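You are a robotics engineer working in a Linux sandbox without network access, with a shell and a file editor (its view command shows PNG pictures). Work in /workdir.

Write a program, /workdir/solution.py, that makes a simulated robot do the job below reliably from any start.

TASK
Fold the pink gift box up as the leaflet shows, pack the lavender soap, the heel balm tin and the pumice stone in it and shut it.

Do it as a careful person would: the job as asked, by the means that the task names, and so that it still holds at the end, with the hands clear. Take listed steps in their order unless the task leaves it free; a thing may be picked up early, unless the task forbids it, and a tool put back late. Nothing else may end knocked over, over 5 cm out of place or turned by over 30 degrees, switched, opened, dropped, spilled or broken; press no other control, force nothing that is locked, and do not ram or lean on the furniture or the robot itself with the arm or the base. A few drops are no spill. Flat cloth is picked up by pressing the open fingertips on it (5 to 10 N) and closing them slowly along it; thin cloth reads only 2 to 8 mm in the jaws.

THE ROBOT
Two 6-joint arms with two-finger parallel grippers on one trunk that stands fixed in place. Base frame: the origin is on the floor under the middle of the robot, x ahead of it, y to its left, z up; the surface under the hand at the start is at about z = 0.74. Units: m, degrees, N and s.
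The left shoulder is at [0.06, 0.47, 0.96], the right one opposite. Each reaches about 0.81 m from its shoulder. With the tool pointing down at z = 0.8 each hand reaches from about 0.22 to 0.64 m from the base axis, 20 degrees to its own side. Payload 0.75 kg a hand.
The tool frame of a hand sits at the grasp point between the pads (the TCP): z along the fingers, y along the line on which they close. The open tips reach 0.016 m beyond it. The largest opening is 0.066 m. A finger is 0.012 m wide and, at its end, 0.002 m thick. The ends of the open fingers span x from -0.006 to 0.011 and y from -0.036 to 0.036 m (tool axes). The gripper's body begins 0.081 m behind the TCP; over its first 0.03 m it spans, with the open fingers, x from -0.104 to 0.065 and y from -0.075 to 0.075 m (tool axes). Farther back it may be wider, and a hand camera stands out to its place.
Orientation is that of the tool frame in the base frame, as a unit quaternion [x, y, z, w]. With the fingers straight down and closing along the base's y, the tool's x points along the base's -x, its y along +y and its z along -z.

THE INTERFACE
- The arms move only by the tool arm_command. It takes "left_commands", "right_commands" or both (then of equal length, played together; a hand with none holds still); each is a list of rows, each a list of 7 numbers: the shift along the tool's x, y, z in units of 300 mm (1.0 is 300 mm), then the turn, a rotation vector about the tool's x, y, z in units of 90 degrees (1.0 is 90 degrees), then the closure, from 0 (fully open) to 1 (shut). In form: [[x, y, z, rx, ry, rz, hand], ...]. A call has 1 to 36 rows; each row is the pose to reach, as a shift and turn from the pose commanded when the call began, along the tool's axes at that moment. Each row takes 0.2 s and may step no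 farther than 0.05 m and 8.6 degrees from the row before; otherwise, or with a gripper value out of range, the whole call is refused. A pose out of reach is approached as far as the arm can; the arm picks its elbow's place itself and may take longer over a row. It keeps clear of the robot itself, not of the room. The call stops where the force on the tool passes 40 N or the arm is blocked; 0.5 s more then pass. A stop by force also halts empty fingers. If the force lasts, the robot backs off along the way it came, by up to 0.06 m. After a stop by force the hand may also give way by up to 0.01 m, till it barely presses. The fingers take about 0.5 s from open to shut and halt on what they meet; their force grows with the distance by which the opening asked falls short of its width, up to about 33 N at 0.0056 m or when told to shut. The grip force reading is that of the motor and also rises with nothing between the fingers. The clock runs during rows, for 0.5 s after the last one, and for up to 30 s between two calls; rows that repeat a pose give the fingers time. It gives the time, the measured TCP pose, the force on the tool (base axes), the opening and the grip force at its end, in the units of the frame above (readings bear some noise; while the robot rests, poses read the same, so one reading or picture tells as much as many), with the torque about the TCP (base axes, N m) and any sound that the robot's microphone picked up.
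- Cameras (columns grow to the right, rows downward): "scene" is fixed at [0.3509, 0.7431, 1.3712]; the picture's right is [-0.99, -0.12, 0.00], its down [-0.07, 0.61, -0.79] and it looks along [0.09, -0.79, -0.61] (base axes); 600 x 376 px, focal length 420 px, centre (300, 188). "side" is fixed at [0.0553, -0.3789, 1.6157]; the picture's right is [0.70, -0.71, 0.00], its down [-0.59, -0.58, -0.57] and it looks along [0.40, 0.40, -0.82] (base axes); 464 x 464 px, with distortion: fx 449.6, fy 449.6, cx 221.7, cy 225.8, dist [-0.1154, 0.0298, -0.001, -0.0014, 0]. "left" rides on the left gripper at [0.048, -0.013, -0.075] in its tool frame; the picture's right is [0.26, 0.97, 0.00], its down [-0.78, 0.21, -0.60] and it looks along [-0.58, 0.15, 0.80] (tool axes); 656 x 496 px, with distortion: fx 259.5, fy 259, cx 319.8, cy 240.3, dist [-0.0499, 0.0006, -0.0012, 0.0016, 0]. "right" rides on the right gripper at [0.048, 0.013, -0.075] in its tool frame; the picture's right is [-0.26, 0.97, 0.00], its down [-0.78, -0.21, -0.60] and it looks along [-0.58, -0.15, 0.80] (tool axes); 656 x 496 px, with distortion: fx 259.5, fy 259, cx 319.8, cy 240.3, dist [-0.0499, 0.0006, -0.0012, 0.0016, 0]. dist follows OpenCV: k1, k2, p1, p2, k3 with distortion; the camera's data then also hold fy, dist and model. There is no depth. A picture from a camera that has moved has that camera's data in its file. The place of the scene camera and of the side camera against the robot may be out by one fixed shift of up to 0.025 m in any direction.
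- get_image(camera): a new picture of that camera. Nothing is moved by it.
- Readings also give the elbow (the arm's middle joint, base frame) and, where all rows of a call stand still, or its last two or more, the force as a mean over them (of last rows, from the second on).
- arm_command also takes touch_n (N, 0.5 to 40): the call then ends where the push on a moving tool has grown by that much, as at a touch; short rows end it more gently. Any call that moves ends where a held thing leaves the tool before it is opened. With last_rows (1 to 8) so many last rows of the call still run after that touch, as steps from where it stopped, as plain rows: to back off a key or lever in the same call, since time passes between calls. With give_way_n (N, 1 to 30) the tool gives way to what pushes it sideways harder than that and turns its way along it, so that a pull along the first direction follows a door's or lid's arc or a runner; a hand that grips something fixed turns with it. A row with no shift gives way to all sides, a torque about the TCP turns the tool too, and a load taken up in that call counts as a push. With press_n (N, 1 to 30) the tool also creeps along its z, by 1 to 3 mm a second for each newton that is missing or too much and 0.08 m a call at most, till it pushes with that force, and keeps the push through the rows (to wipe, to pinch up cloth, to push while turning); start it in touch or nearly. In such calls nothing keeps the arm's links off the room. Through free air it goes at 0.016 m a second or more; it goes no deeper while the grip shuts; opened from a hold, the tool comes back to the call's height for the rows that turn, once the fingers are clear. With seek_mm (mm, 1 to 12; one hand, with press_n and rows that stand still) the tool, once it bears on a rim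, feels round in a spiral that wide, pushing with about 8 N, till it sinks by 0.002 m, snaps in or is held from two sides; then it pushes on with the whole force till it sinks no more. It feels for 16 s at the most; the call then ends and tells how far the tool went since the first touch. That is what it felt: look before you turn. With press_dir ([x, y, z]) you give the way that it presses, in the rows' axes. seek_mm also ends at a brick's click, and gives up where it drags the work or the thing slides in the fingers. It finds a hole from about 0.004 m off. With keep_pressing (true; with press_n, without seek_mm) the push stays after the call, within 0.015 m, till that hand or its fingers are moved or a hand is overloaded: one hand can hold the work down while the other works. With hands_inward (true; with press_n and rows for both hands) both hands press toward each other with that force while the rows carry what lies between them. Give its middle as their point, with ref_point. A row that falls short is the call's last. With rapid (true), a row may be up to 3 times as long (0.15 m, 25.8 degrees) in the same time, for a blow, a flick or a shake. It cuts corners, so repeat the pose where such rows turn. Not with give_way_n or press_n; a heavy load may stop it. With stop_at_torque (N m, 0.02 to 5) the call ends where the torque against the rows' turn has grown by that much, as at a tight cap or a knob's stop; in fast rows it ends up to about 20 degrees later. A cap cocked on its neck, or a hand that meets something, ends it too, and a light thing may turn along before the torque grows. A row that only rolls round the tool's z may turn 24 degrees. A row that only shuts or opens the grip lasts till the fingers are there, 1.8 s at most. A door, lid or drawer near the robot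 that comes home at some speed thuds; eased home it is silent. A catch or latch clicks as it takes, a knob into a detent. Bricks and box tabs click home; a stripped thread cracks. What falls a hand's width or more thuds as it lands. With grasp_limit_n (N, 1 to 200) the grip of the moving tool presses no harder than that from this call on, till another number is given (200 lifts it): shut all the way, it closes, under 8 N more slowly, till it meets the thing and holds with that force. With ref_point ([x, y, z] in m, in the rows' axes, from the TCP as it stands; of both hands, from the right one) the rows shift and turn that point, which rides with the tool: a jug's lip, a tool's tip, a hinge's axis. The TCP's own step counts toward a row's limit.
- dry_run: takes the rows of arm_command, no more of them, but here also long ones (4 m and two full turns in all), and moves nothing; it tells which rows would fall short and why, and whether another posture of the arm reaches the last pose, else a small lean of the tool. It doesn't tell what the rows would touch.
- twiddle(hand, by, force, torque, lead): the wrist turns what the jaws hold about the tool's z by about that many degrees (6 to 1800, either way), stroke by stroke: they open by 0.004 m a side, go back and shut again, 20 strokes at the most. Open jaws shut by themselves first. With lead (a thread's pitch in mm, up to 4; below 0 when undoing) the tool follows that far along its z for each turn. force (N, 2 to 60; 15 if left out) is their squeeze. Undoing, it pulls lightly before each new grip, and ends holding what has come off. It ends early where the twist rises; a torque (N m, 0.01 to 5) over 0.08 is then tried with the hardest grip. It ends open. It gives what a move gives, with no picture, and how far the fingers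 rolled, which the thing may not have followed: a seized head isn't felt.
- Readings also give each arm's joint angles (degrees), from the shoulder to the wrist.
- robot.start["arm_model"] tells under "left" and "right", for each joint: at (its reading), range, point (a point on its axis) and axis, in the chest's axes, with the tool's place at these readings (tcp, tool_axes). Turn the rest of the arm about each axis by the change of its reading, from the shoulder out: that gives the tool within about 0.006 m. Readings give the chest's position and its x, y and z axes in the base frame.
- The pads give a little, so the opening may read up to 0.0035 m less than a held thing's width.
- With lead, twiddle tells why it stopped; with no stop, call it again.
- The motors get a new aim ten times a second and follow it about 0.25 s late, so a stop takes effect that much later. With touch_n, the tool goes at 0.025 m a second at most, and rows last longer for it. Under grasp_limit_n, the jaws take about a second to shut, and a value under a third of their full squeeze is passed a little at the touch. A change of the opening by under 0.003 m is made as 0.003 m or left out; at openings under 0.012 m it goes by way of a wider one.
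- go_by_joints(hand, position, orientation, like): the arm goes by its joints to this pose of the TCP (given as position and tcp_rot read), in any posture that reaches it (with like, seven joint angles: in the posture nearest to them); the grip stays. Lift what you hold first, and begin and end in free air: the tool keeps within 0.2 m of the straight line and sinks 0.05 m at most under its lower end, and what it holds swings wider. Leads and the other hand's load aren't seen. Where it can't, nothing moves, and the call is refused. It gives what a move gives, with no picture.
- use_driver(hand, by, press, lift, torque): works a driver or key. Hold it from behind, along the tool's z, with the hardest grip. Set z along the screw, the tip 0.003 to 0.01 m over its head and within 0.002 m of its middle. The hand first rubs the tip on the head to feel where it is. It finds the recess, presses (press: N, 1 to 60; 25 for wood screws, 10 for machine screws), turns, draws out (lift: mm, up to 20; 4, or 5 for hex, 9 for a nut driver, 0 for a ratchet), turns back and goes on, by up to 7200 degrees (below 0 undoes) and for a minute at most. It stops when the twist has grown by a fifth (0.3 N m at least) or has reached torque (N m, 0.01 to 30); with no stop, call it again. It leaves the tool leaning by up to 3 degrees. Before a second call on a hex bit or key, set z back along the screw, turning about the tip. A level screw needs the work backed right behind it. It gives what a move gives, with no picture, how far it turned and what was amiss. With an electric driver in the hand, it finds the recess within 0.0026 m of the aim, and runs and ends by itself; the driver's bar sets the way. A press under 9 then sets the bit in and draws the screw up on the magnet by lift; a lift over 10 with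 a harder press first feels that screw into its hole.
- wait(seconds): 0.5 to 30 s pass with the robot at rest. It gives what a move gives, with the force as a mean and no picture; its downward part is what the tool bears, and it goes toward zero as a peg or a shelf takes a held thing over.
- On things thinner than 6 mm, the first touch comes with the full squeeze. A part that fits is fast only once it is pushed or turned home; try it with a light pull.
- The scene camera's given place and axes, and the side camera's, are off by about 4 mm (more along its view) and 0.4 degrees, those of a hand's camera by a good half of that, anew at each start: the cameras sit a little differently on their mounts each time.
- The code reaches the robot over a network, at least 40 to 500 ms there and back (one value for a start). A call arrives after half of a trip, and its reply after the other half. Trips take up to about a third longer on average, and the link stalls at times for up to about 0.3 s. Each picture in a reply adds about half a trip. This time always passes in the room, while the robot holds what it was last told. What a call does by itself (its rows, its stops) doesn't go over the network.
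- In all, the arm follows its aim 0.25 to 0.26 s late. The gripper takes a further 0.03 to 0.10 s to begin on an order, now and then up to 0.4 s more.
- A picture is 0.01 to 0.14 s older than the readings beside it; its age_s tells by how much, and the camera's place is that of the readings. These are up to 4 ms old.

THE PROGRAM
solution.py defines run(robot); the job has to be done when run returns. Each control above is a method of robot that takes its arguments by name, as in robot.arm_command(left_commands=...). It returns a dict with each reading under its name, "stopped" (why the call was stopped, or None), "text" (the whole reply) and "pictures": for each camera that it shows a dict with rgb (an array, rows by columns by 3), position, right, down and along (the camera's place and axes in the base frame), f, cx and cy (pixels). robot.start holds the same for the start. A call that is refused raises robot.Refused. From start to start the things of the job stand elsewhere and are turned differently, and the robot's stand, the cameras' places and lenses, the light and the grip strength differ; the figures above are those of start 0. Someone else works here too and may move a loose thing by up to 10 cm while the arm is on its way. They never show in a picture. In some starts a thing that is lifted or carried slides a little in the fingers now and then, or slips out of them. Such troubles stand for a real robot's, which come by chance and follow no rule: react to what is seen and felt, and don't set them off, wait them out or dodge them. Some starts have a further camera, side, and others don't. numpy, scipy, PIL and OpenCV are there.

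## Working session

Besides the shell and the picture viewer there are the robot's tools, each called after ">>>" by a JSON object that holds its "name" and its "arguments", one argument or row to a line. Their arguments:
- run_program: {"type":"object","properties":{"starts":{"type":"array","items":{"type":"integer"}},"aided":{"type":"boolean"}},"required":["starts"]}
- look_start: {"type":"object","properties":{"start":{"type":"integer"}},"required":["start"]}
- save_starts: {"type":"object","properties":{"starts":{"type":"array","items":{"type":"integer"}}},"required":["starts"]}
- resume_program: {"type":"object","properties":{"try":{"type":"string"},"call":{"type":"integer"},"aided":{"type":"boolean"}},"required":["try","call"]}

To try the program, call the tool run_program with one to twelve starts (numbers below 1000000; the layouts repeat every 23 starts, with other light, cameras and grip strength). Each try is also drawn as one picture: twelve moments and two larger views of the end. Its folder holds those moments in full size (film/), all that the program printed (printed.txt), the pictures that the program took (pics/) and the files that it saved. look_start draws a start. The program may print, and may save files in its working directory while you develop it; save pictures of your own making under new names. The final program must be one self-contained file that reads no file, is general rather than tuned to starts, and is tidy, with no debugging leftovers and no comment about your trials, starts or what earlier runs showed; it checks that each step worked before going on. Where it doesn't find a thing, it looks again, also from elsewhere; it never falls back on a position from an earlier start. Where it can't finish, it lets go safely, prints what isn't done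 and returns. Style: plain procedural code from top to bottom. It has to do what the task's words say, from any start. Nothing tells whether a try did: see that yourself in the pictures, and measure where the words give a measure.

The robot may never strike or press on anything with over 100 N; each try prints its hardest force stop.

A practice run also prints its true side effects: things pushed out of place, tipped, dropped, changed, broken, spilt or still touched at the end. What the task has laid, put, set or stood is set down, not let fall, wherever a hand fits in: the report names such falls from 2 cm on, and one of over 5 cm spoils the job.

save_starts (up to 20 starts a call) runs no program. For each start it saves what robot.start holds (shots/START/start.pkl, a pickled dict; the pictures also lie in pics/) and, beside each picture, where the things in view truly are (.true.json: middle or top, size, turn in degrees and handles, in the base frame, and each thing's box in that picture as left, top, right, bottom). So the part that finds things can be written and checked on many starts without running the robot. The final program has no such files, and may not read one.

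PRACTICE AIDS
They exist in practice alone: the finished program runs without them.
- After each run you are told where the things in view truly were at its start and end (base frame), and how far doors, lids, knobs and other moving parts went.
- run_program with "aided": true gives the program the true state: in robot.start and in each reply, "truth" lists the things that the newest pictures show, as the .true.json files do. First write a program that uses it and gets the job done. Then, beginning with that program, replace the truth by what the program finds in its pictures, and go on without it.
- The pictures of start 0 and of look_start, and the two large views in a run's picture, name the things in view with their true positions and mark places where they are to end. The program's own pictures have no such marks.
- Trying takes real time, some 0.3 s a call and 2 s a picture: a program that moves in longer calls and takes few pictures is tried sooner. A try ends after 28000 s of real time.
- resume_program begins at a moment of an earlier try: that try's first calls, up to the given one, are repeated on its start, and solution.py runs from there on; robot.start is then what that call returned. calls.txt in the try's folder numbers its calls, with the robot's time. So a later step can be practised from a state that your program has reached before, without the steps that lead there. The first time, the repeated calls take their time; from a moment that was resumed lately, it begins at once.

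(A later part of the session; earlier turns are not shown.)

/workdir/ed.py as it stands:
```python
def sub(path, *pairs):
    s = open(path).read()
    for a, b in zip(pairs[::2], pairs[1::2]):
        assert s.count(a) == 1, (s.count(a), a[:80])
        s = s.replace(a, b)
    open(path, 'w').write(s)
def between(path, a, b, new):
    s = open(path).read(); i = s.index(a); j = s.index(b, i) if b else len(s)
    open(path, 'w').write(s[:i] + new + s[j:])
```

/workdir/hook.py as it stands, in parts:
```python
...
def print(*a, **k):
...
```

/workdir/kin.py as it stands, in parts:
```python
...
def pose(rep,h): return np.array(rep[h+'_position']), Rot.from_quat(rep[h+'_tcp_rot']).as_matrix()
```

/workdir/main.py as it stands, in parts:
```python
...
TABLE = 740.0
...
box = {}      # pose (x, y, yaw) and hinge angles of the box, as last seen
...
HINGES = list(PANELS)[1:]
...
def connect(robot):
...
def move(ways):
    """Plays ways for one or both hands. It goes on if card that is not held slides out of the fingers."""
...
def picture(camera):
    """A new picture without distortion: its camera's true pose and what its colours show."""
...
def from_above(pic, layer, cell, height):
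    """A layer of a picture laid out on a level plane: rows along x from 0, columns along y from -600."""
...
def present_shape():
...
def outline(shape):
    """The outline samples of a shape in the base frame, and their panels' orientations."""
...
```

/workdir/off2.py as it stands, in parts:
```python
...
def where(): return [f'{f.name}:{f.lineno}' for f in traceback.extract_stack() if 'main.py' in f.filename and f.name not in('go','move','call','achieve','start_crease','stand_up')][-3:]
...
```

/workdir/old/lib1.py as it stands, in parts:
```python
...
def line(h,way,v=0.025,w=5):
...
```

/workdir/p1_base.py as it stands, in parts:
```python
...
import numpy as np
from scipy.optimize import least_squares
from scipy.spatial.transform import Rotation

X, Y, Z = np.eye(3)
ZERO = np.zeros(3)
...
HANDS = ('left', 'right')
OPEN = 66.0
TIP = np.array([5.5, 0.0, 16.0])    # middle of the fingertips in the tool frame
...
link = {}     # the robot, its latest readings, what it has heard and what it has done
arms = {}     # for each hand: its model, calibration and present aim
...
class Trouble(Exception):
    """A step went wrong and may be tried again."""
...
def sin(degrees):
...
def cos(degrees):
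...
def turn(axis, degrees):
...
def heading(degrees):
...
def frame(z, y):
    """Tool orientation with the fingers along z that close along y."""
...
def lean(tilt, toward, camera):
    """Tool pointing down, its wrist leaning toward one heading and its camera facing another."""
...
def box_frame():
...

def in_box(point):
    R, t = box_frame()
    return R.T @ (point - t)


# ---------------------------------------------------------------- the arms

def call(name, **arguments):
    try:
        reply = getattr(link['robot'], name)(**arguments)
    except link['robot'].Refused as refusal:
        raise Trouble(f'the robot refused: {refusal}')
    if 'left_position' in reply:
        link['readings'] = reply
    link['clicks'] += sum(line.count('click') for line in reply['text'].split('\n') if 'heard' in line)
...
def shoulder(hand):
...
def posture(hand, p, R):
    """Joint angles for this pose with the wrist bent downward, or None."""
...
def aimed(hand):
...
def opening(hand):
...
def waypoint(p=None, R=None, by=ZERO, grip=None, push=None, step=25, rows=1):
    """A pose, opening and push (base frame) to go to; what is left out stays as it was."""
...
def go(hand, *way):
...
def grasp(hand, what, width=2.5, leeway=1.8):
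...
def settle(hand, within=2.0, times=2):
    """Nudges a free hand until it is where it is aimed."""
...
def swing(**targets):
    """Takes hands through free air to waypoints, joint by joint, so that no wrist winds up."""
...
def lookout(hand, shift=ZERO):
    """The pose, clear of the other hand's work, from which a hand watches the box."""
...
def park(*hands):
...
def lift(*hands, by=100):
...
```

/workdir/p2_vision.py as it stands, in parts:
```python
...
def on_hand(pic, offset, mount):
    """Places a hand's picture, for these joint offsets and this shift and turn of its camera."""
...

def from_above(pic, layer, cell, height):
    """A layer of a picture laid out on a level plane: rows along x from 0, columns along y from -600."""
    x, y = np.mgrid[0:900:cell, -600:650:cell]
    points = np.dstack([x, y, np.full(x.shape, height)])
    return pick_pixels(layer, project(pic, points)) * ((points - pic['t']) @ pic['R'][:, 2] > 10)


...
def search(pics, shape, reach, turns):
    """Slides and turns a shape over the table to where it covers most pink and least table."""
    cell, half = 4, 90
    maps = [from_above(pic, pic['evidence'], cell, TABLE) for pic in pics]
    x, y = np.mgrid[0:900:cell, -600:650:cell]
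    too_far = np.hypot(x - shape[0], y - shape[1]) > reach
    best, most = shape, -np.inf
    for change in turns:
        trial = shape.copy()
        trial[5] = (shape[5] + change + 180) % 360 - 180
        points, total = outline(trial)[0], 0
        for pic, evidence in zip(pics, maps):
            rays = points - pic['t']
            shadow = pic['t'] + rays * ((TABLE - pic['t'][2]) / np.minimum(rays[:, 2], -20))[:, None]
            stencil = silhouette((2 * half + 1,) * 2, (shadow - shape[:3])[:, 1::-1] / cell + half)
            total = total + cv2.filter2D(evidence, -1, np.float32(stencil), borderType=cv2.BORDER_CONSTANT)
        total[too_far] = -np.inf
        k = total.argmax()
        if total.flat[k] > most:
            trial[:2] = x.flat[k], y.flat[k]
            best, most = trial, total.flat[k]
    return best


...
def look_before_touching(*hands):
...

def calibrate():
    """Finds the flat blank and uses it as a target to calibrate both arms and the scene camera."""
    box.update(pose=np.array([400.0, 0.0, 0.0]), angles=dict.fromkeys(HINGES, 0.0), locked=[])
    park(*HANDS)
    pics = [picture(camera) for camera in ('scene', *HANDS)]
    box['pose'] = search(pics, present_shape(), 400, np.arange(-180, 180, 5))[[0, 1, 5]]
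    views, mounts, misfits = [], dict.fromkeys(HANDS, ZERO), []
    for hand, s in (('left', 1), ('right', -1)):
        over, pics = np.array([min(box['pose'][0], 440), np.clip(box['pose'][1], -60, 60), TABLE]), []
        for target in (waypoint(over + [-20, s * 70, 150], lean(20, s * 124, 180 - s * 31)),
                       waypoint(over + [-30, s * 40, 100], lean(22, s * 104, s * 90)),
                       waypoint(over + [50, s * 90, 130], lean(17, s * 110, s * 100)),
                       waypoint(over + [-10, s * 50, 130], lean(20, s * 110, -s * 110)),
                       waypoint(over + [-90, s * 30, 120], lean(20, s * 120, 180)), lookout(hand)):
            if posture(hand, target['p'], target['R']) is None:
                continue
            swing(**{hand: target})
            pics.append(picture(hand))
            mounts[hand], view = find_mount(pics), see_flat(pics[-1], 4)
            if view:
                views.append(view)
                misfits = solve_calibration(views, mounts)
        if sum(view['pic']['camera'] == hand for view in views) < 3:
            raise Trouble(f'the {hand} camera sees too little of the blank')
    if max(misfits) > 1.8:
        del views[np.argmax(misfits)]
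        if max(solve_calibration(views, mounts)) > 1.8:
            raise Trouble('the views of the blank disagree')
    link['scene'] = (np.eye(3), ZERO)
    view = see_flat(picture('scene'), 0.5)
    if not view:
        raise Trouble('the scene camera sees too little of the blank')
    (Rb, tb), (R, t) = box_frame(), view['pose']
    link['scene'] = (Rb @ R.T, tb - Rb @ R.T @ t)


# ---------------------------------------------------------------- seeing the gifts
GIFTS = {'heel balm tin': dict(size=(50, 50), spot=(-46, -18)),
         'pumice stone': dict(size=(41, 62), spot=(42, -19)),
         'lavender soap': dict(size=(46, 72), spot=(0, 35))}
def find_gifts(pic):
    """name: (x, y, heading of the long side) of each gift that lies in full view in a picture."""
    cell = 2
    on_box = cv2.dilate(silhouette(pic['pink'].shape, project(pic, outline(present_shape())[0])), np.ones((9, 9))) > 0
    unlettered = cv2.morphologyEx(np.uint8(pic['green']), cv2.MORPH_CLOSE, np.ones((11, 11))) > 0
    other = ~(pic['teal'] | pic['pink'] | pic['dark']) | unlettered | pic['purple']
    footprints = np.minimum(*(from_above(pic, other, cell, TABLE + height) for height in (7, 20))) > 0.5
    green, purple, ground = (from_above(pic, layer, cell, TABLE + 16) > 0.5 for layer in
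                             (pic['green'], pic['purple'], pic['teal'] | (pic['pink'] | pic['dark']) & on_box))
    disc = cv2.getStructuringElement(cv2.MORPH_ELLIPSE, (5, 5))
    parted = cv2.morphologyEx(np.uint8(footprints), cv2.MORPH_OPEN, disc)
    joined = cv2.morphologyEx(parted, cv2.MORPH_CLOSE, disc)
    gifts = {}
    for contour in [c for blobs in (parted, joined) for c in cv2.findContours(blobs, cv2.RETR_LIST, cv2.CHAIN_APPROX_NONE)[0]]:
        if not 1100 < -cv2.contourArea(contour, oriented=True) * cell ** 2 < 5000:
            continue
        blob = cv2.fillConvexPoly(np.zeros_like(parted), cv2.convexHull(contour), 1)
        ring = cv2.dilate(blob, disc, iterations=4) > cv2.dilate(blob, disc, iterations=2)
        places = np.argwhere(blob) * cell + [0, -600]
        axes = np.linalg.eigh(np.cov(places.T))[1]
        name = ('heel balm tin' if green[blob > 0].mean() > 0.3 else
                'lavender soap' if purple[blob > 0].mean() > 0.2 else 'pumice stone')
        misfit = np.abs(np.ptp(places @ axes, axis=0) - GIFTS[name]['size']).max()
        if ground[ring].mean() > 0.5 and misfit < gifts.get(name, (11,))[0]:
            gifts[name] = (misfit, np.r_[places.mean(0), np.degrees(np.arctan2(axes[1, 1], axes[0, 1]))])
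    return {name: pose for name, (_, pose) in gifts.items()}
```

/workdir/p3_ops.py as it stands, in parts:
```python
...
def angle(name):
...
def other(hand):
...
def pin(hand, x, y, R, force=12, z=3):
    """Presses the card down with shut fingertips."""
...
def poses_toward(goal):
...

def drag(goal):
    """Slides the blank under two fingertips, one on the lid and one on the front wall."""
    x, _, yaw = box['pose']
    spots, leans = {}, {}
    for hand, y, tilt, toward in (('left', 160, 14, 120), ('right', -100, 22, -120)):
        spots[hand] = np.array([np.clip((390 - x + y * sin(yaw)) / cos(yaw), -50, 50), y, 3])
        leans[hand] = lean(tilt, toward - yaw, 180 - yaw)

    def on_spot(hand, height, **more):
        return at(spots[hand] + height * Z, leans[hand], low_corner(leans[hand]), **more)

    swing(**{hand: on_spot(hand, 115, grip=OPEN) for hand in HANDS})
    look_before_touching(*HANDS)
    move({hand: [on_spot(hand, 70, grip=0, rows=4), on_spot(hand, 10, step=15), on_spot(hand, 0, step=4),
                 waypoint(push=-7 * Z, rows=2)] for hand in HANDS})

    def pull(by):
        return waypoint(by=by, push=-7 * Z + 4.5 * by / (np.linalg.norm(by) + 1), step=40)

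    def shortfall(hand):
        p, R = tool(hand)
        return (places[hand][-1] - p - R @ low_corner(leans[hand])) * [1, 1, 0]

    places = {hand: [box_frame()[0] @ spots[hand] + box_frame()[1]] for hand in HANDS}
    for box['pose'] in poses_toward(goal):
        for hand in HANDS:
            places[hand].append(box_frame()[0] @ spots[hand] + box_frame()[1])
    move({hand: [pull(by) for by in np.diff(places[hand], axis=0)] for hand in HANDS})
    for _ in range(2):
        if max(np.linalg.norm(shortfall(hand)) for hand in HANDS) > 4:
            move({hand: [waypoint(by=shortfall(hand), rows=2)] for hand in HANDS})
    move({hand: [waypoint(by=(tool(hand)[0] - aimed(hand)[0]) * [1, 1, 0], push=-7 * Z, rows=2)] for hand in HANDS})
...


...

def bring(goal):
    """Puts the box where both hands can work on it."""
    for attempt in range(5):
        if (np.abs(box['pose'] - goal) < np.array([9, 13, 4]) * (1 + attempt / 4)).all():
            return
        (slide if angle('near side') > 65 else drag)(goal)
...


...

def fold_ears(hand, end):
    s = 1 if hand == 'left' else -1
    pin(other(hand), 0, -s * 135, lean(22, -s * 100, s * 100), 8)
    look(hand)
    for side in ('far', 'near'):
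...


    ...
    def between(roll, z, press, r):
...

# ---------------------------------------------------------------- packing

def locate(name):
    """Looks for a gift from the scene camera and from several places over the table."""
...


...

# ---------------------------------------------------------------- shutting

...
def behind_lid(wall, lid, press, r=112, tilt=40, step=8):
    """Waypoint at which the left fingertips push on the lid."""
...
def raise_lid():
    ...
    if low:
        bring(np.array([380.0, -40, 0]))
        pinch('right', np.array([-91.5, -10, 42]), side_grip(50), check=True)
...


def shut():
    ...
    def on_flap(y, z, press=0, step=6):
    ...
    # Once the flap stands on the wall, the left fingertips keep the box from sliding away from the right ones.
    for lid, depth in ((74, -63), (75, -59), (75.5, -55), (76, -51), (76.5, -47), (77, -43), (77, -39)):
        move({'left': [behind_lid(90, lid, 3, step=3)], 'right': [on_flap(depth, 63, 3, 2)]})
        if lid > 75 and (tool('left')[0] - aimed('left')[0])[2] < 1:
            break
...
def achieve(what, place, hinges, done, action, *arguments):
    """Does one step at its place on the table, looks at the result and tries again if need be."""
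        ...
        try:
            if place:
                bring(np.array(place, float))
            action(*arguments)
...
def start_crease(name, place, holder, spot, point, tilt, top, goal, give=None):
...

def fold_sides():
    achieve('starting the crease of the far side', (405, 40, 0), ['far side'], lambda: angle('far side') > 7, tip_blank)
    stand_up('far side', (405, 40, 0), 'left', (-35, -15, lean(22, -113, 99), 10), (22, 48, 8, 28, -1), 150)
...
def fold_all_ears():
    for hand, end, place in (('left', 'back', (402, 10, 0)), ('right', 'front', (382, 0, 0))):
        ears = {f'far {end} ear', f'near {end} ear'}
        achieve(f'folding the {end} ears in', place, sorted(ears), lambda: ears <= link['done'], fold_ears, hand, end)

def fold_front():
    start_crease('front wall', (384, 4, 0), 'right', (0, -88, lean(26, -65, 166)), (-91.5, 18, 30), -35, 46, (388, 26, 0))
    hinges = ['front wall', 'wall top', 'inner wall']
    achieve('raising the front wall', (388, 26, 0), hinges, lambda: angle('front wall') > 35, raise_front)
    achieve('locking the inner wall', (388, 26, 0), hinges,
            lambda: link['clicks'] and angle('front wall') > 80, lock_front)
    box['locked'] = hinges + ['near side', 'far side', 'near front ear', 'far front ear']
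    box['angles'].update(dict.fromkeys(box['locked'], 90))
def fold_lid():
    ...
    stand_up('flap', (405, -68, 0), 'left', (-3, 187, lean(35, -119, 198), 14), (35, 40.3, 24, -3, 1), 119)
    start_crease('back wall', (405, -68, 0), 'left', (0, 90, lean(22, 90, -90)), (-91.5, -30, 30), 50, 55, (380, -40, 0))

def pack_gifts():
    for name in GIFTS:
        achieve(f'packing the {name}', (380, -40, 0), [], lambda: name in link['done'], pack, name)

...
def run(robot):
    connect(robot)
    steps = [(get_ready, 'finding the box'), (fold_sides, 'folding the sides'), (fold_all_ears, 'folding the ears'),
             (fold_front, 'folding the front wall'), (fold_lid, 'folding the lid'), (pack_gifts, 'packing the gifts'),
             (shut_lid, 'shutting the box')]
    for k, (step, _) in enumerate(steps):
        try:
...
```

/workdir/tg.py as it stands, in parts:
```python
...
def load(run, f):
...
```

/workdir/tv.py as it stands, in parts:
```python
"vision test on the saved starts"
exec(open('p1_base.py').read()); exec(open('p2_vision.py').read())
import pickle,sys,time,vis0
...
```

```bash
cd /workdir && python3 - <<'E'
from ed import *
sub('p3_ops.py', '''    for lid, depth in ((74, -63), (75, -59), (75.5, -55), (76, -51), (76.5, -47), (77, -43), (77, -39)):
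        move({'left': [behind_lid(90, lid, 3, step=3)], 'right': [on_flap(depth, 63, 3, 2)]})
''', '''    for depth in range(-63, -30, 4):
        lid = np.interp(depth, [-63, -55, -30], [73.5, 75.5, 76.5])
        move({'left': [behind_lid(90, lid, 3, step=3)], 'right': [on_flap(depth, 63, 3, 2)]})
''')
E
ls shots/3/pics shots/21/pics shots/26/pics | tr '\n' ' '; python3 mont.py 3 440 shots/3/pics/*scene.png shots/26/pics/*scene.png shots/3/pics/*left.png shots/21/pics/*scene.png shots/21/pics/*left.png shots/21/pics/*right.png; python3 - <<'E'
import json,glob
for s in (3,26,21):
    T={}
    for f in glob.glob(f'shots/{s}/pics/*.true.json'):
        d=json.load(open(f)); d=d if isinstance(d,list) else d.get('things',d)
        for t in d: T[t['name']]=t
    print(s,[(n,t.get('centre'),t.get('yaw')) for n,t in T.items() if 'gift box ' not in n])
E
```

```text
shots/21/pics: 000_left.json 000_left.png 000_left.true.json 000_right.json 000_right.png 000_right.true.json 000_scene.json 000_scene.png 000_scene.true.json 000_side.json 000_side.png 000_side.true.json  shots/26/pics: 000_left.json 000_left.png 000_left.true.json 000_right.json 000_right.png 000_right.true.json 000_scene.json 000_scene.png 000_scene.true.json 000_side.json 000_side.png 000_side.true.json  shots/3/pics: 000_left.json 000_left.png 000_left.true.json 000_right.json 000_right.png 000_right.true.json 000_scene.json 000_scene.png 000_scene.true.json 000_side.json 000_side.png 000_side.true.json 3 [('pink gift box', [0.343, 0.138, 0.741], 72.0), ('lavender soap', [0.598, 0.068, 0.752], -15.0), ('heel balm tin', [0.581, -0.033, 0.752], -48.0), ('pumice stone', [0.543, -0.108, 0.751], -39.0), ('leaflet', [0.65, 0.4, 0.873], -43.0)]
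26 [('pink gift box', [0.343, 0.138, 0.741], 72.0), ('lavender soap', [0.598, 0.068, 0.752], -15.0), ('heel balm tin', [0.581, -0.033, 0.752], -48.0), ('pumice stone', [0.543, -0.108, 0.751], -39.0)]
21 [('pink gift box', [0.35, 0.18, 0.741], 48.0), ('lavender soap', [0.659, 0.107, 0.752], -21.0), ('heel balm tin', [0.574, 0.221, 0.752], -49.0), ('pumice stone', [0.503, -0.048, 0.751], -38.0), ('leaflet', [0.637, 0.409, 0.873], -40.0)]
```

View /workdir/v/a.png

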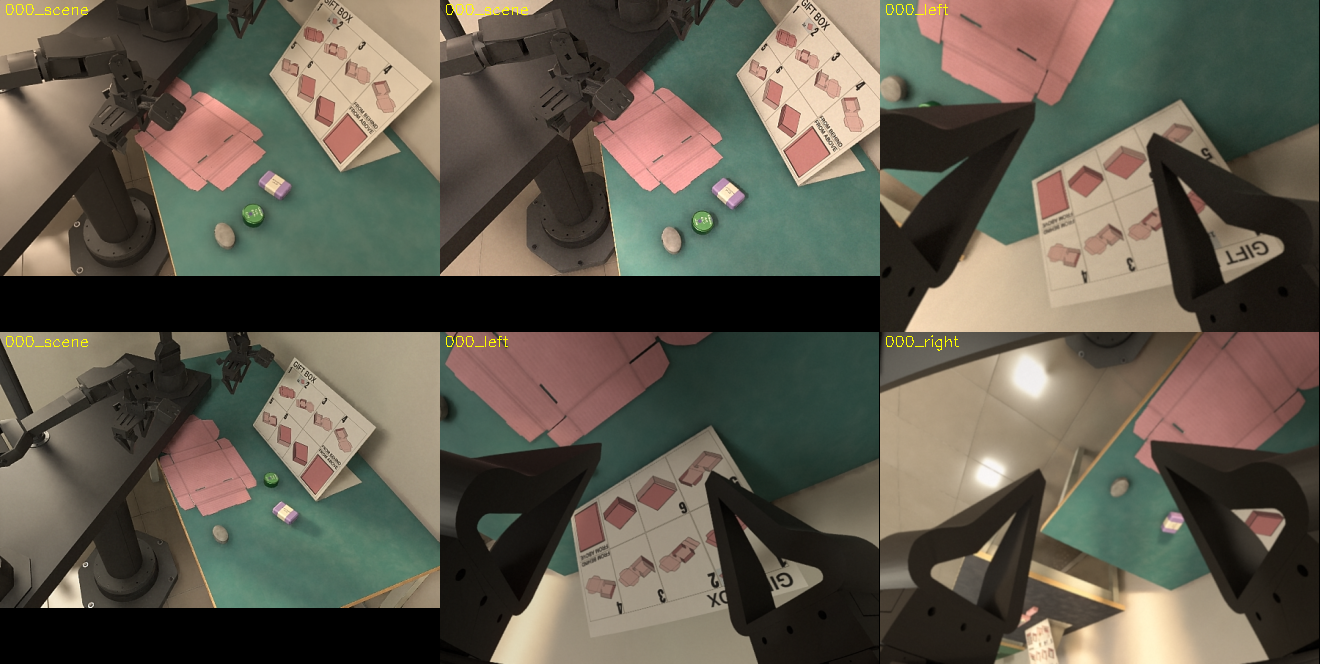

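```bash
cd /workdir && cat off2.py; cat > t6.py <<'E'
import pickle, numpy as np, sys
exec(open('main.py').read())
ims=[]
for s in map(int,sys.argv[1:]):
    class R_: start=pickle.load(open(f'shots/{s}/start.pkl','rb'))
    connect(R_); call=lambda name,camera: R_.start
    pics=[picture(c) for c in ('scene','left','right')]
    teal=np.max([from_above(p,p['teal'],2,TABLE) for p in pics],0)>0.5; pink=np.max([from_above(p,p['pink'],2,TABLE) for p in pics],0)>0.5
    im=np.zeros(teal.shape+(3,),np.uint8)+60; im[teal]=(110,110,0); im[pink]=(120,120,255)
    P=lambda x,y:(int((y+600)/2),int(x/2))
    for x in range(0,900,100): cv2.line(im,P(x,-600),P(x,650),(90,90,90),1)
    for y in range(-600,650,100): cv2.line(im,P(0,y),P(900,y),(90,90,90) if y else (255,255,255),1)
    box.update(pose=np.array([405.,40,0]),angles=dict.fromkeys(HINGES,0.))
    for p in outline(present_shape())[0]: cv2.circle(im,P(*p[:2]),0,(0,255,255),1)
    for y in (470,-470): cv2.circle(im,P(60,y),325,(0,255,0),1)
    ims.append(im[::-1,::-1])
    print(s,[(x,int(np.flatnonzero((teal|pink)[x//2])[0]*2-600)) for x in (250,300,350,400,450,500,550,600,650)])
cv2.imwrite('v/a.png',np.hstack(ims))
E
python3 t6.py 3 21
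```

```text
"offline stand-in for the robot, with clearance checks: python3 off2.py START [steps]"
import sys,pickle,traceback
import main as M
from main import *
import vis0
from scipy.spatial import cKDTree
np.set_printoptions(linewidth=200,suppress=True,precision=1)
def boxpts(x0,x1,y0,y1,z0,z1,s=9):
    g=np.meshgrid(*[np.linspace(a,b,int(np.ceil((b-a)/s))+1) for a,b in ((x0,x1),(y0,y1),(z0,z1))]); P=np.stack([a.ravel() for a in g],1)
    return P[(np.isclose(P,[x0,y0,z0])|np.isclose(P,[x1,y1,z1])).any(1)]
BODY=np.vstack([boxpts(-25,25,-78,78,-97,-73),boxpts(-40,20,-28,28,-215,-97),boxpts(-118,-40,-25,25,-137,-95)])
def handpts(h,g):
    s=-1 if h=='left' else 1; F=[]
    for z in np.arange(16,-73,-6.):
        t=min(1,(16-z)/61); a=boxpts(1-29*t,10+18*t,g/2+5*t,g/2+2+27*t,z,z); F+=[a,a*[1,-1,1]]
    return np.vstack([BODY,boxpts(20,65,s*13-13,s*13+13,-92,-72)]),np.vstack(F)
def jointpts(h,q):
    arm,R,t,P=arms[h],np.eye(3),ZERO,[]
    for p,a,c in zip(arm['point'],arm['axis'],q-arm['at']):
        P.append(R@p+t); s=rotation(a*c); R,t=R@s,t+R@(p-s@p)
    return P
def cardpts(shape=None):
    P=outline(present_shape() if shape is None else shape)[0]; out=[]
    for k in range(15):
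        e=P[SAMPLE_PANEL==k]; c=e.mean(0); out+=[c+(e-c)*s for s in (1,.75,.5,.25)]
    return np.vstack(out)
def metrics(Q,card=None):
    m={}; W={}
    for h,(q,g) in Q.items():
        p,R,_=forward(h,q); b,f=[a@R.T+p for a in handpts(h,g)]; P=jointpts(h,q); k=h[0]; W[h]=A=np.vstack([b,f])
        m[k+'.reach']=606-np.linalg.norm(P[4]-P[1]); m[k+'.j5']=abs(np.degrees(q[4])); m[k+'.j46']=175-np.degrees(np.abs(q[[3,5]]).max()); m[k+'.j2']=70-np.degrees(q[1])
        m[k+'.table']=b[:,2].min()-740; m[k+'.platf']=np.linalg.norm(np.maximum(A[:,[0,2]]-[180,833],0),axis=1).min(); m[k+'.leaflet']=630-(A[A[:,1]>-40]@[1,0,-0.25]+185).max(initial=0)
        m[k+'.items']=np.linalg.norm(np.maximum(A[:,1:]-[-185,765],0),axis=1).min()
        if card is not None:
            T=cKDTree(card); m[k+'.card']=T.query(b)[0].min(); m[k+'.arm']=T.query(np.linspace(P[2],P[4],20))[0].min()-35
    if len(W)==2: m['hands']=cKDTree(W['left']).query(W['right'])[0].min()
    return m
LIM={'reach':12,'j5':17,'j46':8,'j2':3,'table':20,'platf':20,'leaflet':20,'card':10,'hands':20,'items':8,'arm':20}
def where(): return [f'{f.name}:{f.lineno}' for f in traceback.extract_stack() if 'main.py' in f.filename and f.name not in('go','move','call','achieve','start_crease','stand_up')][-3:]
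class Fake:
    Refused=KeyError
    def __init__(s,i):
        s.start=pickle.load(open(f'/workdir/shots/{i}/start.pkl','rb')); s.rep=dict(s.start,stopped=None,text=''); s.time=0; s.calls=0; s.pics=0; s.plans={}
    def put(s,h,q,g):
        p,R=forward(h,q)[:2]; s.rep.update({h+'_position':p/1000,h+'_tcp_rot':Rotation.from_matrix(R).as_quat(),h+'_joint angles':np.insert(np.degrees(q),2,0),h+'_gripper_width':max(g,s.thing())/1000})
    def thing(s):
        for f in traceback.extract_stack():
            if f.name=='pack': return s.width
        return 2
    def go_by_joints(s,hand,position,orientation,like): s.put(hand,np.radians(like)[JOINTS],66); return dict(s.rep)
    def arm_command(s,**k):
        plans={}
        for h in HANDS:
            if h+'_commands' in k:
                r=np.vstack([np.zeros(7),k[h+'_commands']]); n=len(r)-1; plans[h],s.plans[h]=s.plans[h][:n],s.plans[h][n:]; s.put(h,plans[h][-1]['aim'],plans[h][-1]['grip'])
                if np.linalg.norm(np.diff(r[:,:3],axis=0),axis=1).max()>0.048/0.3: print('step too long',where(),h,np.linalg.norm(np.diff(r[:,:3],axis=0),axis=1)*300)
                rr=Rotation.from_rotvec(r[:,3:6]*np.pi/2); t=np.degrees((rr[:-1].inv()*rr[1:]).magnitude().max())
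                if t>8.3: print('turn too long',t,where())
        worst={}; names=[f.name for f in traceback.extract_stack()]; card=cardpts() if box and 'shut' not in names and 'drag' not in names and 'slide' not in names else None
        for i in sorted(set(list(range(0,n,2))+[n-1])):
            for key,v in metrics({h:(plans[h][i]['aim'],plans[h][i]['grip']) if h in plans else (arms[h]['aim'],arms[h]['grip']) for h in HANDS},card).items():
                if key=='hands' or key[0] in [h[0] for h in plans]: worst[key]=min(worst.get(key,1e9),v)
        bad={k:round(v) for k,v in worst.items() if v<LIM[k.split('.')[-1]] and not ('pack' in names and 'items' in k)}
        if bad: print('  tight',where(),bad)
        s.time+=n*.2+.8; s.calls+=1; return dict(s.rep,text='heard click' if 'lock_front' in names else '')
    def wait(s,seconds): s.time+=seconds; return dict(s.rep)
def offline(i,steps=None):
    f=Fake(i); T=vis0.truth(i); Rb,tb=vis0.boxpose(T); comp=M.compensate
    def compensate(h,path): f.plans[h]=comp(h,path); return f.plans[h]
    def look(*hands,bent=()): f.pics+=1+len(hands); f.time+=1
    def cal(): box.update(pose=np.r_[tb[:2]*1000,np.degrees(np.arctan2(Rb[1,0],Rb[0,0]))],angles=dict.fromkeys(HINGES,0.0)); print('box',box['pose'])
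    pk=M.pack
    def pack(name):
        f.width=GIFTS[name][2]; it=T.get(name,dict(centre=[0.5,-0.25],yaw=90)); M.find_gifts=lambda pic:{name:np.r_[np.array(it['centre'][:2])*1000,it['yaw']]}; pk(name); link['done'].add(name)
    ach=M.achieve
    def achieve(what,*a):
        t=f.time; print(what); ach(what,*a); print(f'    {f.time-t:.0f} s')
    M.compensate,M.look,M.calibrate,M.picture,M.pack,M.achieve=compensate,look,cal,lambda c:dict(pink=np.zeros((9,9)),t=ZERO,R=np.eye(3),f=1,centre=0),pack,achieve
    for n in ('get_ready','fold_sides','fold_all_ears','fold_front','fold_lid','pack_gifts','shut_lid'):
        if steps and n not in steps and n!='get_ready': setattr(M,n,lambda:None)
    M.run(f); print('calls',f.calls,'time',round(f.time),'pics',f.pics)
if __name__=='__main__': offline(int(sys.argv[1]),sys.argv[2:])
3 [(250, -6), (300, -56), (350, -104), (400, -154), (450, -204), (500, -228), (550, -274), (600, -322), (650, -368)]
21 [(250, 96), (300, 44), (350, -10), (400, -70), (450, -128), (500, -188), (550, -248), (600, -308), (650, -346)]
```

View /workdir/v/a.png

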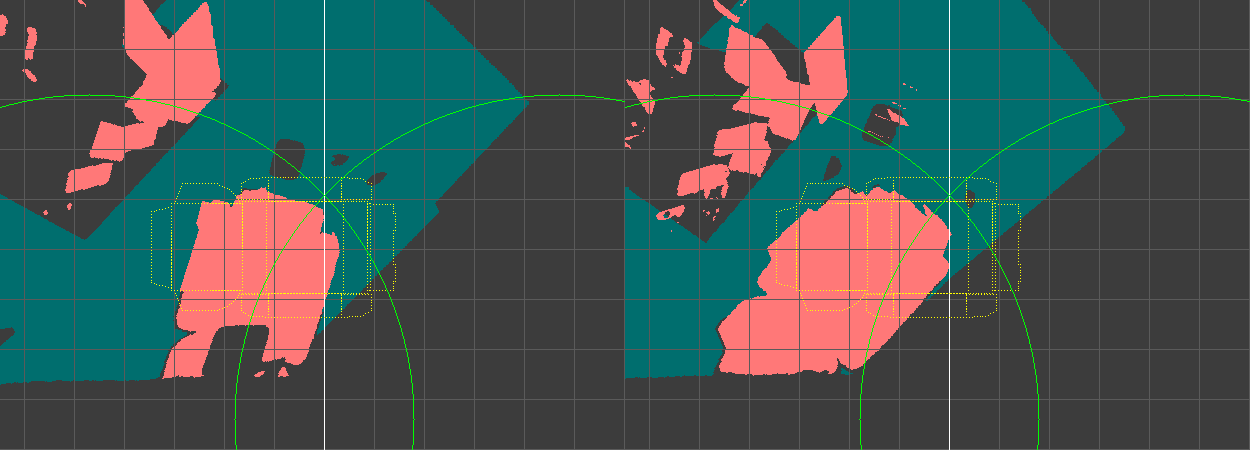

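```bash
cd /workdir && python3 - <<'E'
import pickle,glob,os,numpy as np
for run in sorted(glob.glob('runs/04[047]_*')):
    prev={}; out=[]
    for k in range(1,20):
        if not os.path.exists(f'{run}/s{k}.pkl'): break
        T=pickle.load(open(f'{run}/s{k}.pkl','rb'))['T']
        for n in ('heel balm tin','pumice stone','lavender soap','leaflet'):
            if n in T:
                p=np.array(T[n]['centre'])*1000
                if n in prev and np.linalg.norm(p-prev[n])>2 and p[2]<753.5 or n in prev and n=='leaflet' and np.linalg.norm(p-prev[n])>1: out.append((k-1,n[:4],prev[n][:2].round().tolist(),p[:2].round().tolist()))
                prev[n]=p
    if out: print(run[5:],out)
E
grep -h "gifts" runs/047_start{6,8,11,12}/log.txt | wc -l; grep -l "has been moved" runs/04*/log.txt; cat hook.py | grep -c . 
```

```text
124
77
```

```bash
cd /workdir && mkdir -p old/v2 && cp p1_base.py p2_vision.py p3_ops.py old/v2/ && python3 - <<'E'
from ed import *
sub('p1_base.py', "from scipy.optimize import least_squares\n", "from scipy.optimize import least_squares\nfrom scipy.spatial import ConvexHull\n",
 '''def in_box(point):
    R, t = box_frame()
    return R.T @ (point - t)
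''', '''def in_box(point):
    R, t = box_frame()
    return R.T @ (point - t)


def on_table(points, pose):
    """Where points (x, y) of a box with this pose lie in the base frame."""
    return np.asarray(points) @ turn(Z, pose[2])[:2, :2].T + pose[:2]


def from_edge(places):
    """How far places (x, y) lie inside the table's edge."""
    return -(places @ link['table'][:, :2].T + link['table'][:, 2]).max(-1)
''')
sub('p2_vision.py', '''def from_above(pic, layer, cell, height):
    """A layer of a picture laid out on a level plane: rows along x from 0, columns along y from -600."""
    x, y = np.mgrid[0:900:cell, -600:650:cell]
    points = np.dstack([x, y, np.full(x.shape, height)])
''', '''def grid(cell):
    """The places (x, y) of a map of the table."""
    return np.dstack(np.mgrid[0:900:cell, -600:700:cell])


def from_above(pic, layer, cell, height):
    """A layer of a picture laid out on a level map."""
    points = np.insert(grid(cell), 2, height, axis=2)
''', '''    x, y = np.mgrid[0:900:cell, -600:650:cell]
    too_far = np.hypot(x - shape[0], y - shape[1]) > reach
''', '''    too_far = np.linalg.norm(grid(cell) - shape[:2], axis=2) > reach
''', "trial[:2] = x.flat[k], y.flat[k]", "trial[:2] = grid(cell).reshape(-1, 2)[k]",
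 "places = np.argwhere(blob) * cell + [0, -600]", "places = grid(cell)[blob > 0]",
 '''def calibrate():
''', '''def map_table(pics):
    """Notes the edges of the table top."""
    top = np.max([from_above(pic, pic['teal'] & ~pic['dark'], 4, TABLE) for pic in pics], axis=0) > 0.5
    top = cv2.morphologyEx(np.uint8(top), cv2.MORPH_OPEN, np.ones((7, 7)))
    _, labels, stats, _ = cv2.connectedComponentsWithStats(top)
    link['table'] = ConvexHull(grid(4)[(top > 0) & (stats[labels, cv2.CC_STAT_AREA] > 2500)]).equations


def calibrate():
''', "    views, mounts, misfits = [], dict.fromkeys(HANDS, ZERO), []\n", "    views, mounts, misfits, taken = [], dict.fromkeys(HANDS, ZERO), [], []\n",
 '''            raise Trouble(f'the {hand} camera sees too little of the blank')
''', '''            raise Trouble(f'the {hand} camera sees too little of the blank')
        taken += pics
''', '''    link['scene'] = (Rb @ R.T, tb - Rb @ R.T @ t)
''', '''    link['scene'] = (Rb @ R.T, tb - Rb @ R.T @ t)
    map_table([picture('scene')] + [on_hand(pic, arms[pic['camera']]['offset'], arms[pic['camera']]['mount']) for pic in taken])
''')
sub('p3_ops.py', '''def drag(goal):
    """Slides the blank under two fingertips, one on the lid and one on the front wall."""
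    x, _, yaw = box['pose']
    spots, leans = {}, {}
    for hand, y, tilt, toward in (('left', 160, 14, 120), ('right', -100, 22, -120)):
        spots[hand] = np.array([np.clip((390 - x + y * sin(yaw)) / cos(yaw), -50, 50), y, 3])
        leans[hand] = lean(tilt, toward - yaw, 180 - yaw)
''', '''def drag_spot(hand, poses):
    """A spot of the blank that stays on the table and within this hand's reach through all poses, or None."""
    rows, best_row = (slice(60, 201, 10), 160) if hand == 'left' else (slice(-160, -79, 10), -100)
    spots = np.dstack(np.mgrid[-70:71:10, rows]).reshape(-1, 2)
    places = np.array([on_table(spots, pose) for pose in poses])
    fit = (from_edge(places) > 20) & (places[..., 0] > 290) & (np.linalg.norm(places - shoulder(hand)[:2], axis=2) < 635)
    cost = np.hypot(places[0, :, 0] - 390, 2 * (spots[:, 1] - best_row)) + np.where(fit.all(0), 0, np.inf)
    return np.r_[spots[cost.argmin()], 3] if fit.all(0).any() else None


def drag(goal):
    """Slides the blank under two fingertips, one near each end, as far toward goal as they can go along."""
    poses, yaw = [box['pose'], *poses_toward(goal)], box['pose'][2]
    while any(drag_spot(hand, poses) is None for hand in HANDS):
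        poses.pop()
        if len(poses) < 2:
            raise Trouble('the blank is out of reach')
    spots = {hand: drag_spot(hand, poses) for hand in HANDS}
    leans = {'left': lean(14, 120 - yaw, 180 - yaw), 'right': lean(22, -120 - yaw, 180 - yaw)}
''', '''    places = {hand: [box_frame()[0] @ spots[hand] + box_frame()[1]] for hand in HANDS}
    for box['pose'] in poses_toward(goal):
        for hand in HANDS:
            places[hand].append(box_frame()[0] @ spots[hand] + box_frame()[1])
''', '''    places = {hand: [np.r_[on_table(spots[hand][:2], pose), 0] for pose in poses] for hand in HANDS}
    box['pose'] = poses[-1]
''', '''    for attempt in range(5):
        if (np.abs(box['pose'] - goal) < np.array([9, 13, 4]) * (1 + attempt / 4)).all():
''', '''    for slack in (1, 1.2, 1.4, 1.5, 1.6, 1.8, 2):
        if (np.abs(box['pose'] - goal) < np.array([9, 13, 4]) * slack).all():
''', '''def bring(goal):
''', '''def supported(place, spot):
    """A place for the box, shifted until this spot of it rests on the table."""
    shifted = [np.array(place) + shift * heading(55) for shift in range(0, 81, 2)]
    return next((pose for pose in shifted if from_edge(on_table(spot, pose)) > 20), shifted[-1])


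def bring(goal):
''', '''    s = 1 if hand == 'left' else -1
    pin(other(hand), 0, -s * 135, lean(22, -s * 100, s * 100), 8)
''', '''    pin(other(hand), *spot, 8)
''', "def fold_ears(hand, end):", "def fold_ears(hand, end, spot):",
 '''    for hand, end, place in (('left', 'back', (402, 10, 0)), ('right', 'front', (382, 0, 0))):
''', '''    for hand, end, place, spot in (('left', 'back', (402, 10, 0), (55, -105, lean(22, -100, 100))),
                                   ('right', 'front', (382, 0, 0), (0, 135, lean(22, 100, -100)))):
''', "fold_ears, hand, end)", "fold_ears, hand, end, spot)",
 '''    start_crease('front wall', (384, 4, 0), 'right', (0, -88, lean(26, -65, 166)), (-91.5, 18, 30), -35, 46, (388, 26, 0))
    hinges = ['front wall', 'wall top', 'inner wall']
    achieve('raising the front wall', (388, 26, 0), hinges, lambda: angle('front wall') > 35, raise_front)
    achieve('locking the inner wall', (388, 26, 0), hinges,
            lambda: link['clicks'] and angle('front wall') > 80, lock_front)
''', '''    first, place = supported((384, 4, 0), (0, -88)), supported((388, 26, 0), (0, -80))
    hinges = ['front wall', 'wall top', 'inner wall']
    start_crease('front wall', first, 'right', (0, -88, lean(26, -65, 166)), (-91.5, 18, 30), -35, 46, place)
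    achieve('raising the front wall', place, hinges, lambda: angle('front wall') > 35, raise_front)
    achieve('locking the inner wall', place, hinges, lambda: link['clicks'] and angle('front wall') > 80, lock_front)
''', "50, 55, (380, -40, 0))", "50, 55, packing_place())",
 "achieve(f'packing the {name}', (380, -40, 0),", "achieve(f'packing the {name}', packing_place(),",
 "bring(np.array([380.0, -40, 0]))", "bring(packing_place())",
 "            if place:\n", "            if place is not None:\n",
 '''def fold_sides():
''', '''def make_room():
    for name in GIFTS:
        if in_the_way(locate(name)[:2]):
            achieve(f'setting the {name} aside', None, [], lambda: not in_the_way(locate(name)[:2]), set_aside, name)


def fold_sides():
''', '''    steps = [(get_ready, 'finding the box'), (fold_sides, 'folding the sides'), (fold_all_ears, 'folding the ears'),
             (fold_front, 'folding the front wall'), (fold_lid, 'folding the lid'), (pack_gifts, 'packing the gifts'),
             (shut_lid, 'shutting the box')]
''', '''    steps = [(get_ready, 'finding the box'), (make_room, 'making room'), (fold_sides, 'folding the sides'),
             (fold_all_ears, 'folding the ears'), (fold_front, 'folding the front wall'), (fold_lid, 'folding the lid'),
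             (pack_gifts, 'packing the gifts'), (shut_lid, 'shutting the box')]
''')
between('p3_ops.py', 'def locate(name):', '# ---------------------------------------------------------------- shutting', '''def look_down(hand, x, y):
    """A picture from over this place, with the other hand out of the way."""
    swing(**{hand: dict(lookout(hand), p=np.array([x, y, TABLE + 230])), other(hand): lookout(other(hand))})
    return picture(hand)


def views_of_table():
    yield picture('right')
    yield picture('left')
    for viewpoint in (('right', 300, -330), ('right', 470, -160), ('left', 460, 130), ('left', 330, 520),
                      ('right', 520, -330), ('right', 360, -50)):
        yield look_down(*viewpoint)
    yield picture('scene')


def locate(name):
    """Looks for a gift from one place after another."""
    for pic in views_of_table():
        place = find_gifts(pic).get(name)
        if place is not None:
            return place
    raise Trouble(f'the {name} is not in sight')


def nearer_hand(place):
    return min(HANDS, key=lambda hand: np.linalg.norm(shoulder(hand)[:2] - place[:2]))


def reach_down(hand, point, R):
    """The tool's pose with the fingertips at point, leaning from R toward the shoulder as far as need be."""
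    toward = np.degrees(np.arctan2(*(shoulder(hand) - point)[1::-1]))
    for tilt in range(0, 43, 2):
        leaning = turn(heading(toward + 90), tilt) @ R
        p = point + 20 * abs(leaning[2, 1]) * Z - leaning @ TIP
        if all(posture(hand, p + z * Z - 15 * heading(toward), leaning) is not None for z in (0, 90)):
            return p, leaning
    raise Trouble(f'the {hand} hand cannot reach {np.round(point)}')


def grasp_of(hand, name, place):
    """The tool's pose for taking a gift across its width."""
    x, y, long_side = place
    closing = heading(90 if name == 'heel balm tin' else (long_side + 125) % 180 - 35)
    return reach_down(hand, np.array([x, y, TABLE + 8]), frame(-Z, closing))


def hover_over(hand, name, place):
    """Brings a hand over a gift, and follows the gift if it has been moved. Gives its place."""
    for _ in range(3):
        p, R = grasp_of(hand, name, place)
        swing(**{hand: waypoint(p + 90 * Z, R, grip=OPEN)})
        go(hand, waypoint(by=-40 * Z))
        settle(hand, 2.5, 1)
        expected, place = place, find_gifts(picture(hand)).get(name)
        if place is None:
            break
        if np.linalg.norm(place[:2] - expected[:2]) < 12:
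            return place
    raise Trouble(f'the {name} is not where it was seen')


def carry(hand, name, place, goal, closing):
    """Takes a gift from its place and sets it down at goal, with its width along closing."""
    width = GIFTS[name]['size'][0]
    park(other(hand))
    p, R = grasp_of(hand, name, hover_over(hand, name, place))
    pitch = np.clip(np.degrees(np.arctan2(R[2, 0], -R[2, 2])), -27, 27)
    p_goal, R_goal = reach_down(hand, goal + ((p + R @ TIP)[2] - TABLE) * Z, frame(-Z, closing) @ turn(Y, -pitch))
    go(hand, waypoint(p + 30 * Z, R, step=12))
    settle(hand)
    go(hand, waypoint(p, step=8))
    settle(hand, 2.5, 1)
    try:
        grasp(hand, name, width - 1, 5)
        go(hand, waypoint(by=25 * Z, step=10), waypoint(by=45 * Z, step=15))
        swing(**{hand: waypoint(p_goal + 72 * Z, R_goal)})
        look_before_touching(other(hand))
        go(hand, waypoint(p_goal + 52 * Z))
        settle(hand)
        go(hand, waypoint(p_goal + 10 * Z, step=8), waypoint(p_goal - Z, push=-Z, step=4))
    except Trouble:
        if abs(opening(hand) - width) < 6:
            lift(hand, by=max((p - aimed(hand)[0])[2] + 75, 0))
            swing(**{hand: waypoint(p + 70 * Z, R)})
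            go(hand, waypoint(p, step=8))
        go(hand, waypoint(grip=OPEN, rows=4))
        raise
    go(hand, waypoint(p_goal, grip=width + 7, push=ZERO, rows=4), waypoint(by=50 * Z, step=10), waypoint(by=40 * Z, grip=OPEN))


def in_the_way(places):
    """Whether gifts at these places (x, y) lie where the box is folded."""
    return (places[..., 0] < 630) & (places[..., 1] > -200) & (places[..., 1] < 490)


def set_aside(name):
    place = locate(name)
    hand = nearer_hand(place)
    middle = np.array([300, 550] if hand == 'left' else [560, -230])
    bare = [from_above(pic, pic['teal'], 4, TABLE) for pic in (look_down(hand, *middle - [x, 0]) for x in (-20, 50))]
    room = 4 * cv2.distanceTransform(np.uint8(np.max(bare, axis=0) > 0.5), cv2.DIST_L2, 5)
    spots = grid(4)[(room > 55) & ~in_the_way(grid(4) - [20, 20 * np.sign(middle[1])]) & (grid(4)[..., 0] > 280)]
    if not len(spots):
        raise Trouble(f'there is no room for the {name}')
    spot = spots[np.linalg.norm(spots - shoulder(hand)[:2], axis=1).argmin()]
    carry(hand, name, place, np.r_[spot, TABLE], np.cross(Z, np.r_[spot - shoulder(hand)[:2], 0]))


def packing_place():
    return supported((380, -40, 0), GIFTS['heel balm tin']['spot'])


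def pack(name):
    place, spot = locate(name), on_table(GIFTS[name]['spot'], box['pose'])
    if np.linalg.norm(place[:2] - spot) > 15:
        hand = nearer_hand(place)
        carry(hand, name, place, np.r_[spot, TABLE + 3], heading(box['pose'][2] + 90))
        pic = picture(hand)
        if from_above(pic, pic['pink'], 2, TABLE + 22)[np.linalg.norm(grid(2) - spot, axis=2) < 13].mean() > 0.4:
            raise Trouble(f'the {name} does not lie at its spot')
    link['done'].add(name)


''')
sub('p3_ops.py', "# ---------------------------------------------------------------- packing\n", "# ---------------------------------------------------------------- packing\n\n")
sub('off2.py', "plans[h],s.plans[h]=s.plans[h][:n],s.plans[h][n:]", "s.plans[h]=s.plans[h]+s.plans[h][-1:]*40; plans[h],s.plans[h]=s.plans[h][:n],s.plans[h][n:]",
 "m[k+'.leaflet']=630-(A[A[:,1]>-40]@[1,0,-0.25]+185).max(initial=0)", "m[k+'.leaflet']=630-(A[(A@[-NRM[1],NRM[0],0]>(-40 if NRM[1]==0 else -330))&(A@[-NRM[1],NRM[0],0]<(900 if NRM[1]==0 else 140))]@[*NRM,-0.25]+185).max(initial=0)",
 "def boxpts", "NRM=[1,0]\ndef boxpts", "if f.name=='pack': return s.width", "if f.name=='carry': return s.width", "not ('pack' in names and", "not ('carry' in names and")
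between('off2.py', "    def cal():", "    ach=M.achieve", '''    n,d={3:((.731,.682),187),21:((.766,.643),261)}.get(i%23,((1,0),240)); NRM[:]=n
    def cal(): box.update(pose=np.r_[tb[:2]*1000,np.degrees(np.arctan2(Rb[1,0],Rb[0,0]))],angles=dict.fromkeys(HINGES,0.0),locked=[]); print('box',box['pose']); link['table']=np.array([[-n[0],-n[1],d]])
    G={k:np.r_[np.array(T.get(k,dict(centre=[.5,-.25]))['centre'][:2])*1000,T.get(k,dict(yaw=90))['yaw']] for k in GIFTS}; M.find_gifts=lambda pic:G; cr=M.carry; pack=M.pack; ds=M.drag
    def carry(hand,name,place,goal,closing):
        f.width=GIFTS[name]['size'][0]; cr(hand,name,place,goal,closing); G[name]=np.r_[goal[:2],np.degrees(np.arctan2(closing[1],closing[0]))-90]; print('    carried',hand,G[name],'tilt',np.degrees(np.arccos(-grasp_of(hand,name,place)[1][2,2])).round(),aimed(hand)[1][:,2]*57)
    def fa(pic,layer,cell,h):
        g=grid(cell); return layer*((g@n>d)&np.all([np.linalg.norm(g-p[:2],axis=2)>32 for p in G.values()],0))
    def drag(goal): ds(goal); print('    dragged to',box['pose'])
    M.carry,M.from_above,M.drag=carry,fa,drag
''')
sub('off2.py', "lambda c:dict(pink=np.zeros((9,9)),t=ZERO,R=np.eye(3),f=1,centre=0)", "lambda c:dict(pink=0,teal=1)", "t=f.time; print(what); ach(what,*a); print(f'    {f.time-t:.0f} s')", "print(what,a[0]); ach(what,*a)",
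  "('get_ready','fold_sides'", "('get_ready','make_room','fold_sides'")
E
./mk; python3 off2.py 6 > o6.txt; python3 off2.py 21 > o21.txt; python3 off2.py 3 > o3.txt; cut -c1-130 o6.txt | sed "s/'//g"; diff o6.txt o21.txt | grep '^>' | cut -c1-130| sed "s/'//g"
```

```text
box [462.   -7.    0.7]
> box [350. 180.  48.]Traceback (most recent call last):
  File "/workdir/off2.py", line 88, in <module>
    if __name__=='__main__': offline(int(sys.argv[1]),sys.argv[2:])
                             ~~~~~~~^^^^^^^^^^^^^^^^^^^^^^^^^^^^^^^
  File "/workdir/off2.py", line 87, in offline
    M.run(f); print('calls',f.calls,'time',round(f.time),'pics',f.pics)
    ~~~~~^^^
  File "/workdir/main.py", line 1468, in run
    step()
    ~~~~^^
  File "/workdir/main.py", line 1403, in get_ready
    return calibrate()
  File "/workdir/off2.py", line 73, in cal
    def cal(): box.update(pose=np.r_[tb[:2]*1000,np.degrees(np.arctan2(Rb[1,0],Rb[0,0]))],angles=dict.fromkeys(HINGES,0.0),locked=[]); print('box',box['pose']); link['table']=np.array([[-n[0],-n[1],d]])
                                                                                                                                                                                          ^^^^^
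TypeError: bad operand type for unary -: 'str'
Traceback (most recent call last):
  File "/workdir/off2.py", line 88, in <module>
    if __name__=='__main__': offline(int(sys.argv[1]),sys.argv[2:])
                             ~~~~~~~^^^^^^^^^^^^^^^^^^^^^^^^^^^^^^^
  File "/workdir/off2.py", line 87, in offline
    M.run(f); print('calls',f.calls,'time',round(f.time),'pics',f.pics)
    ~~~~~^^^
  File "/workdir/main.py", line 1468, in run
    step()
    ~~~~^^
  File "/workdir/main.py", line 1403, in get_ready
    return calibrate()
  File "/workdir/off2.py", line 73, in cal
    def cal(): box.update(pose=np.r_[tb[:2]*1000,np.degrees(np.arctan2(Rb[1,0],Rb[0,0]))],angles=dict.fromkeys(HINGES,0.0),locked=[]); print('box',box['pose']); link['table']=np.array([[-n[0],-n[1],d]])
                                                                                                                                                                                          ^^^^^
TypeError: bad operand type for unary -: 'str'
Traceback (most recent call last):
  File "/workdir/off2.py", line 88, in <module>
    if __name__=='__main__': offline(int(sys.argv[1]),sys.argv[2:])
                             ~~~~~~~^^^^^^^^^^^^^^^^^^^^^^^^^^^^^^^
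  File "/workdir/off2.py", line 87, in offline
    M.run(f); print('calls',f.calls,'time',round(f.time),'pics',f.pics)
    ~~~~~^^^
  File "/workdir/main.py", line 1468, in run
    step()
    ~~~~^^
  File "/workdir/main.py", line 1403, in get_ready
    return calibrate()
  File "/workdir/off2.py", line 73, in cal
    def cal(): box.update(pose=np.r_[tb[:2]*1000,np.degrees(np.arctan2(Rb[1,0],Rb[0,0]))],angles=dict.fromkeys(HINGES,0.0),locked=[]); print('box',box['pose']); link['table']=np.array([[-n[0],-n[1],d]])
                                                                                                                                                                                          ^^^^^
TypeError: bad operand type for unary -: 'str'
```

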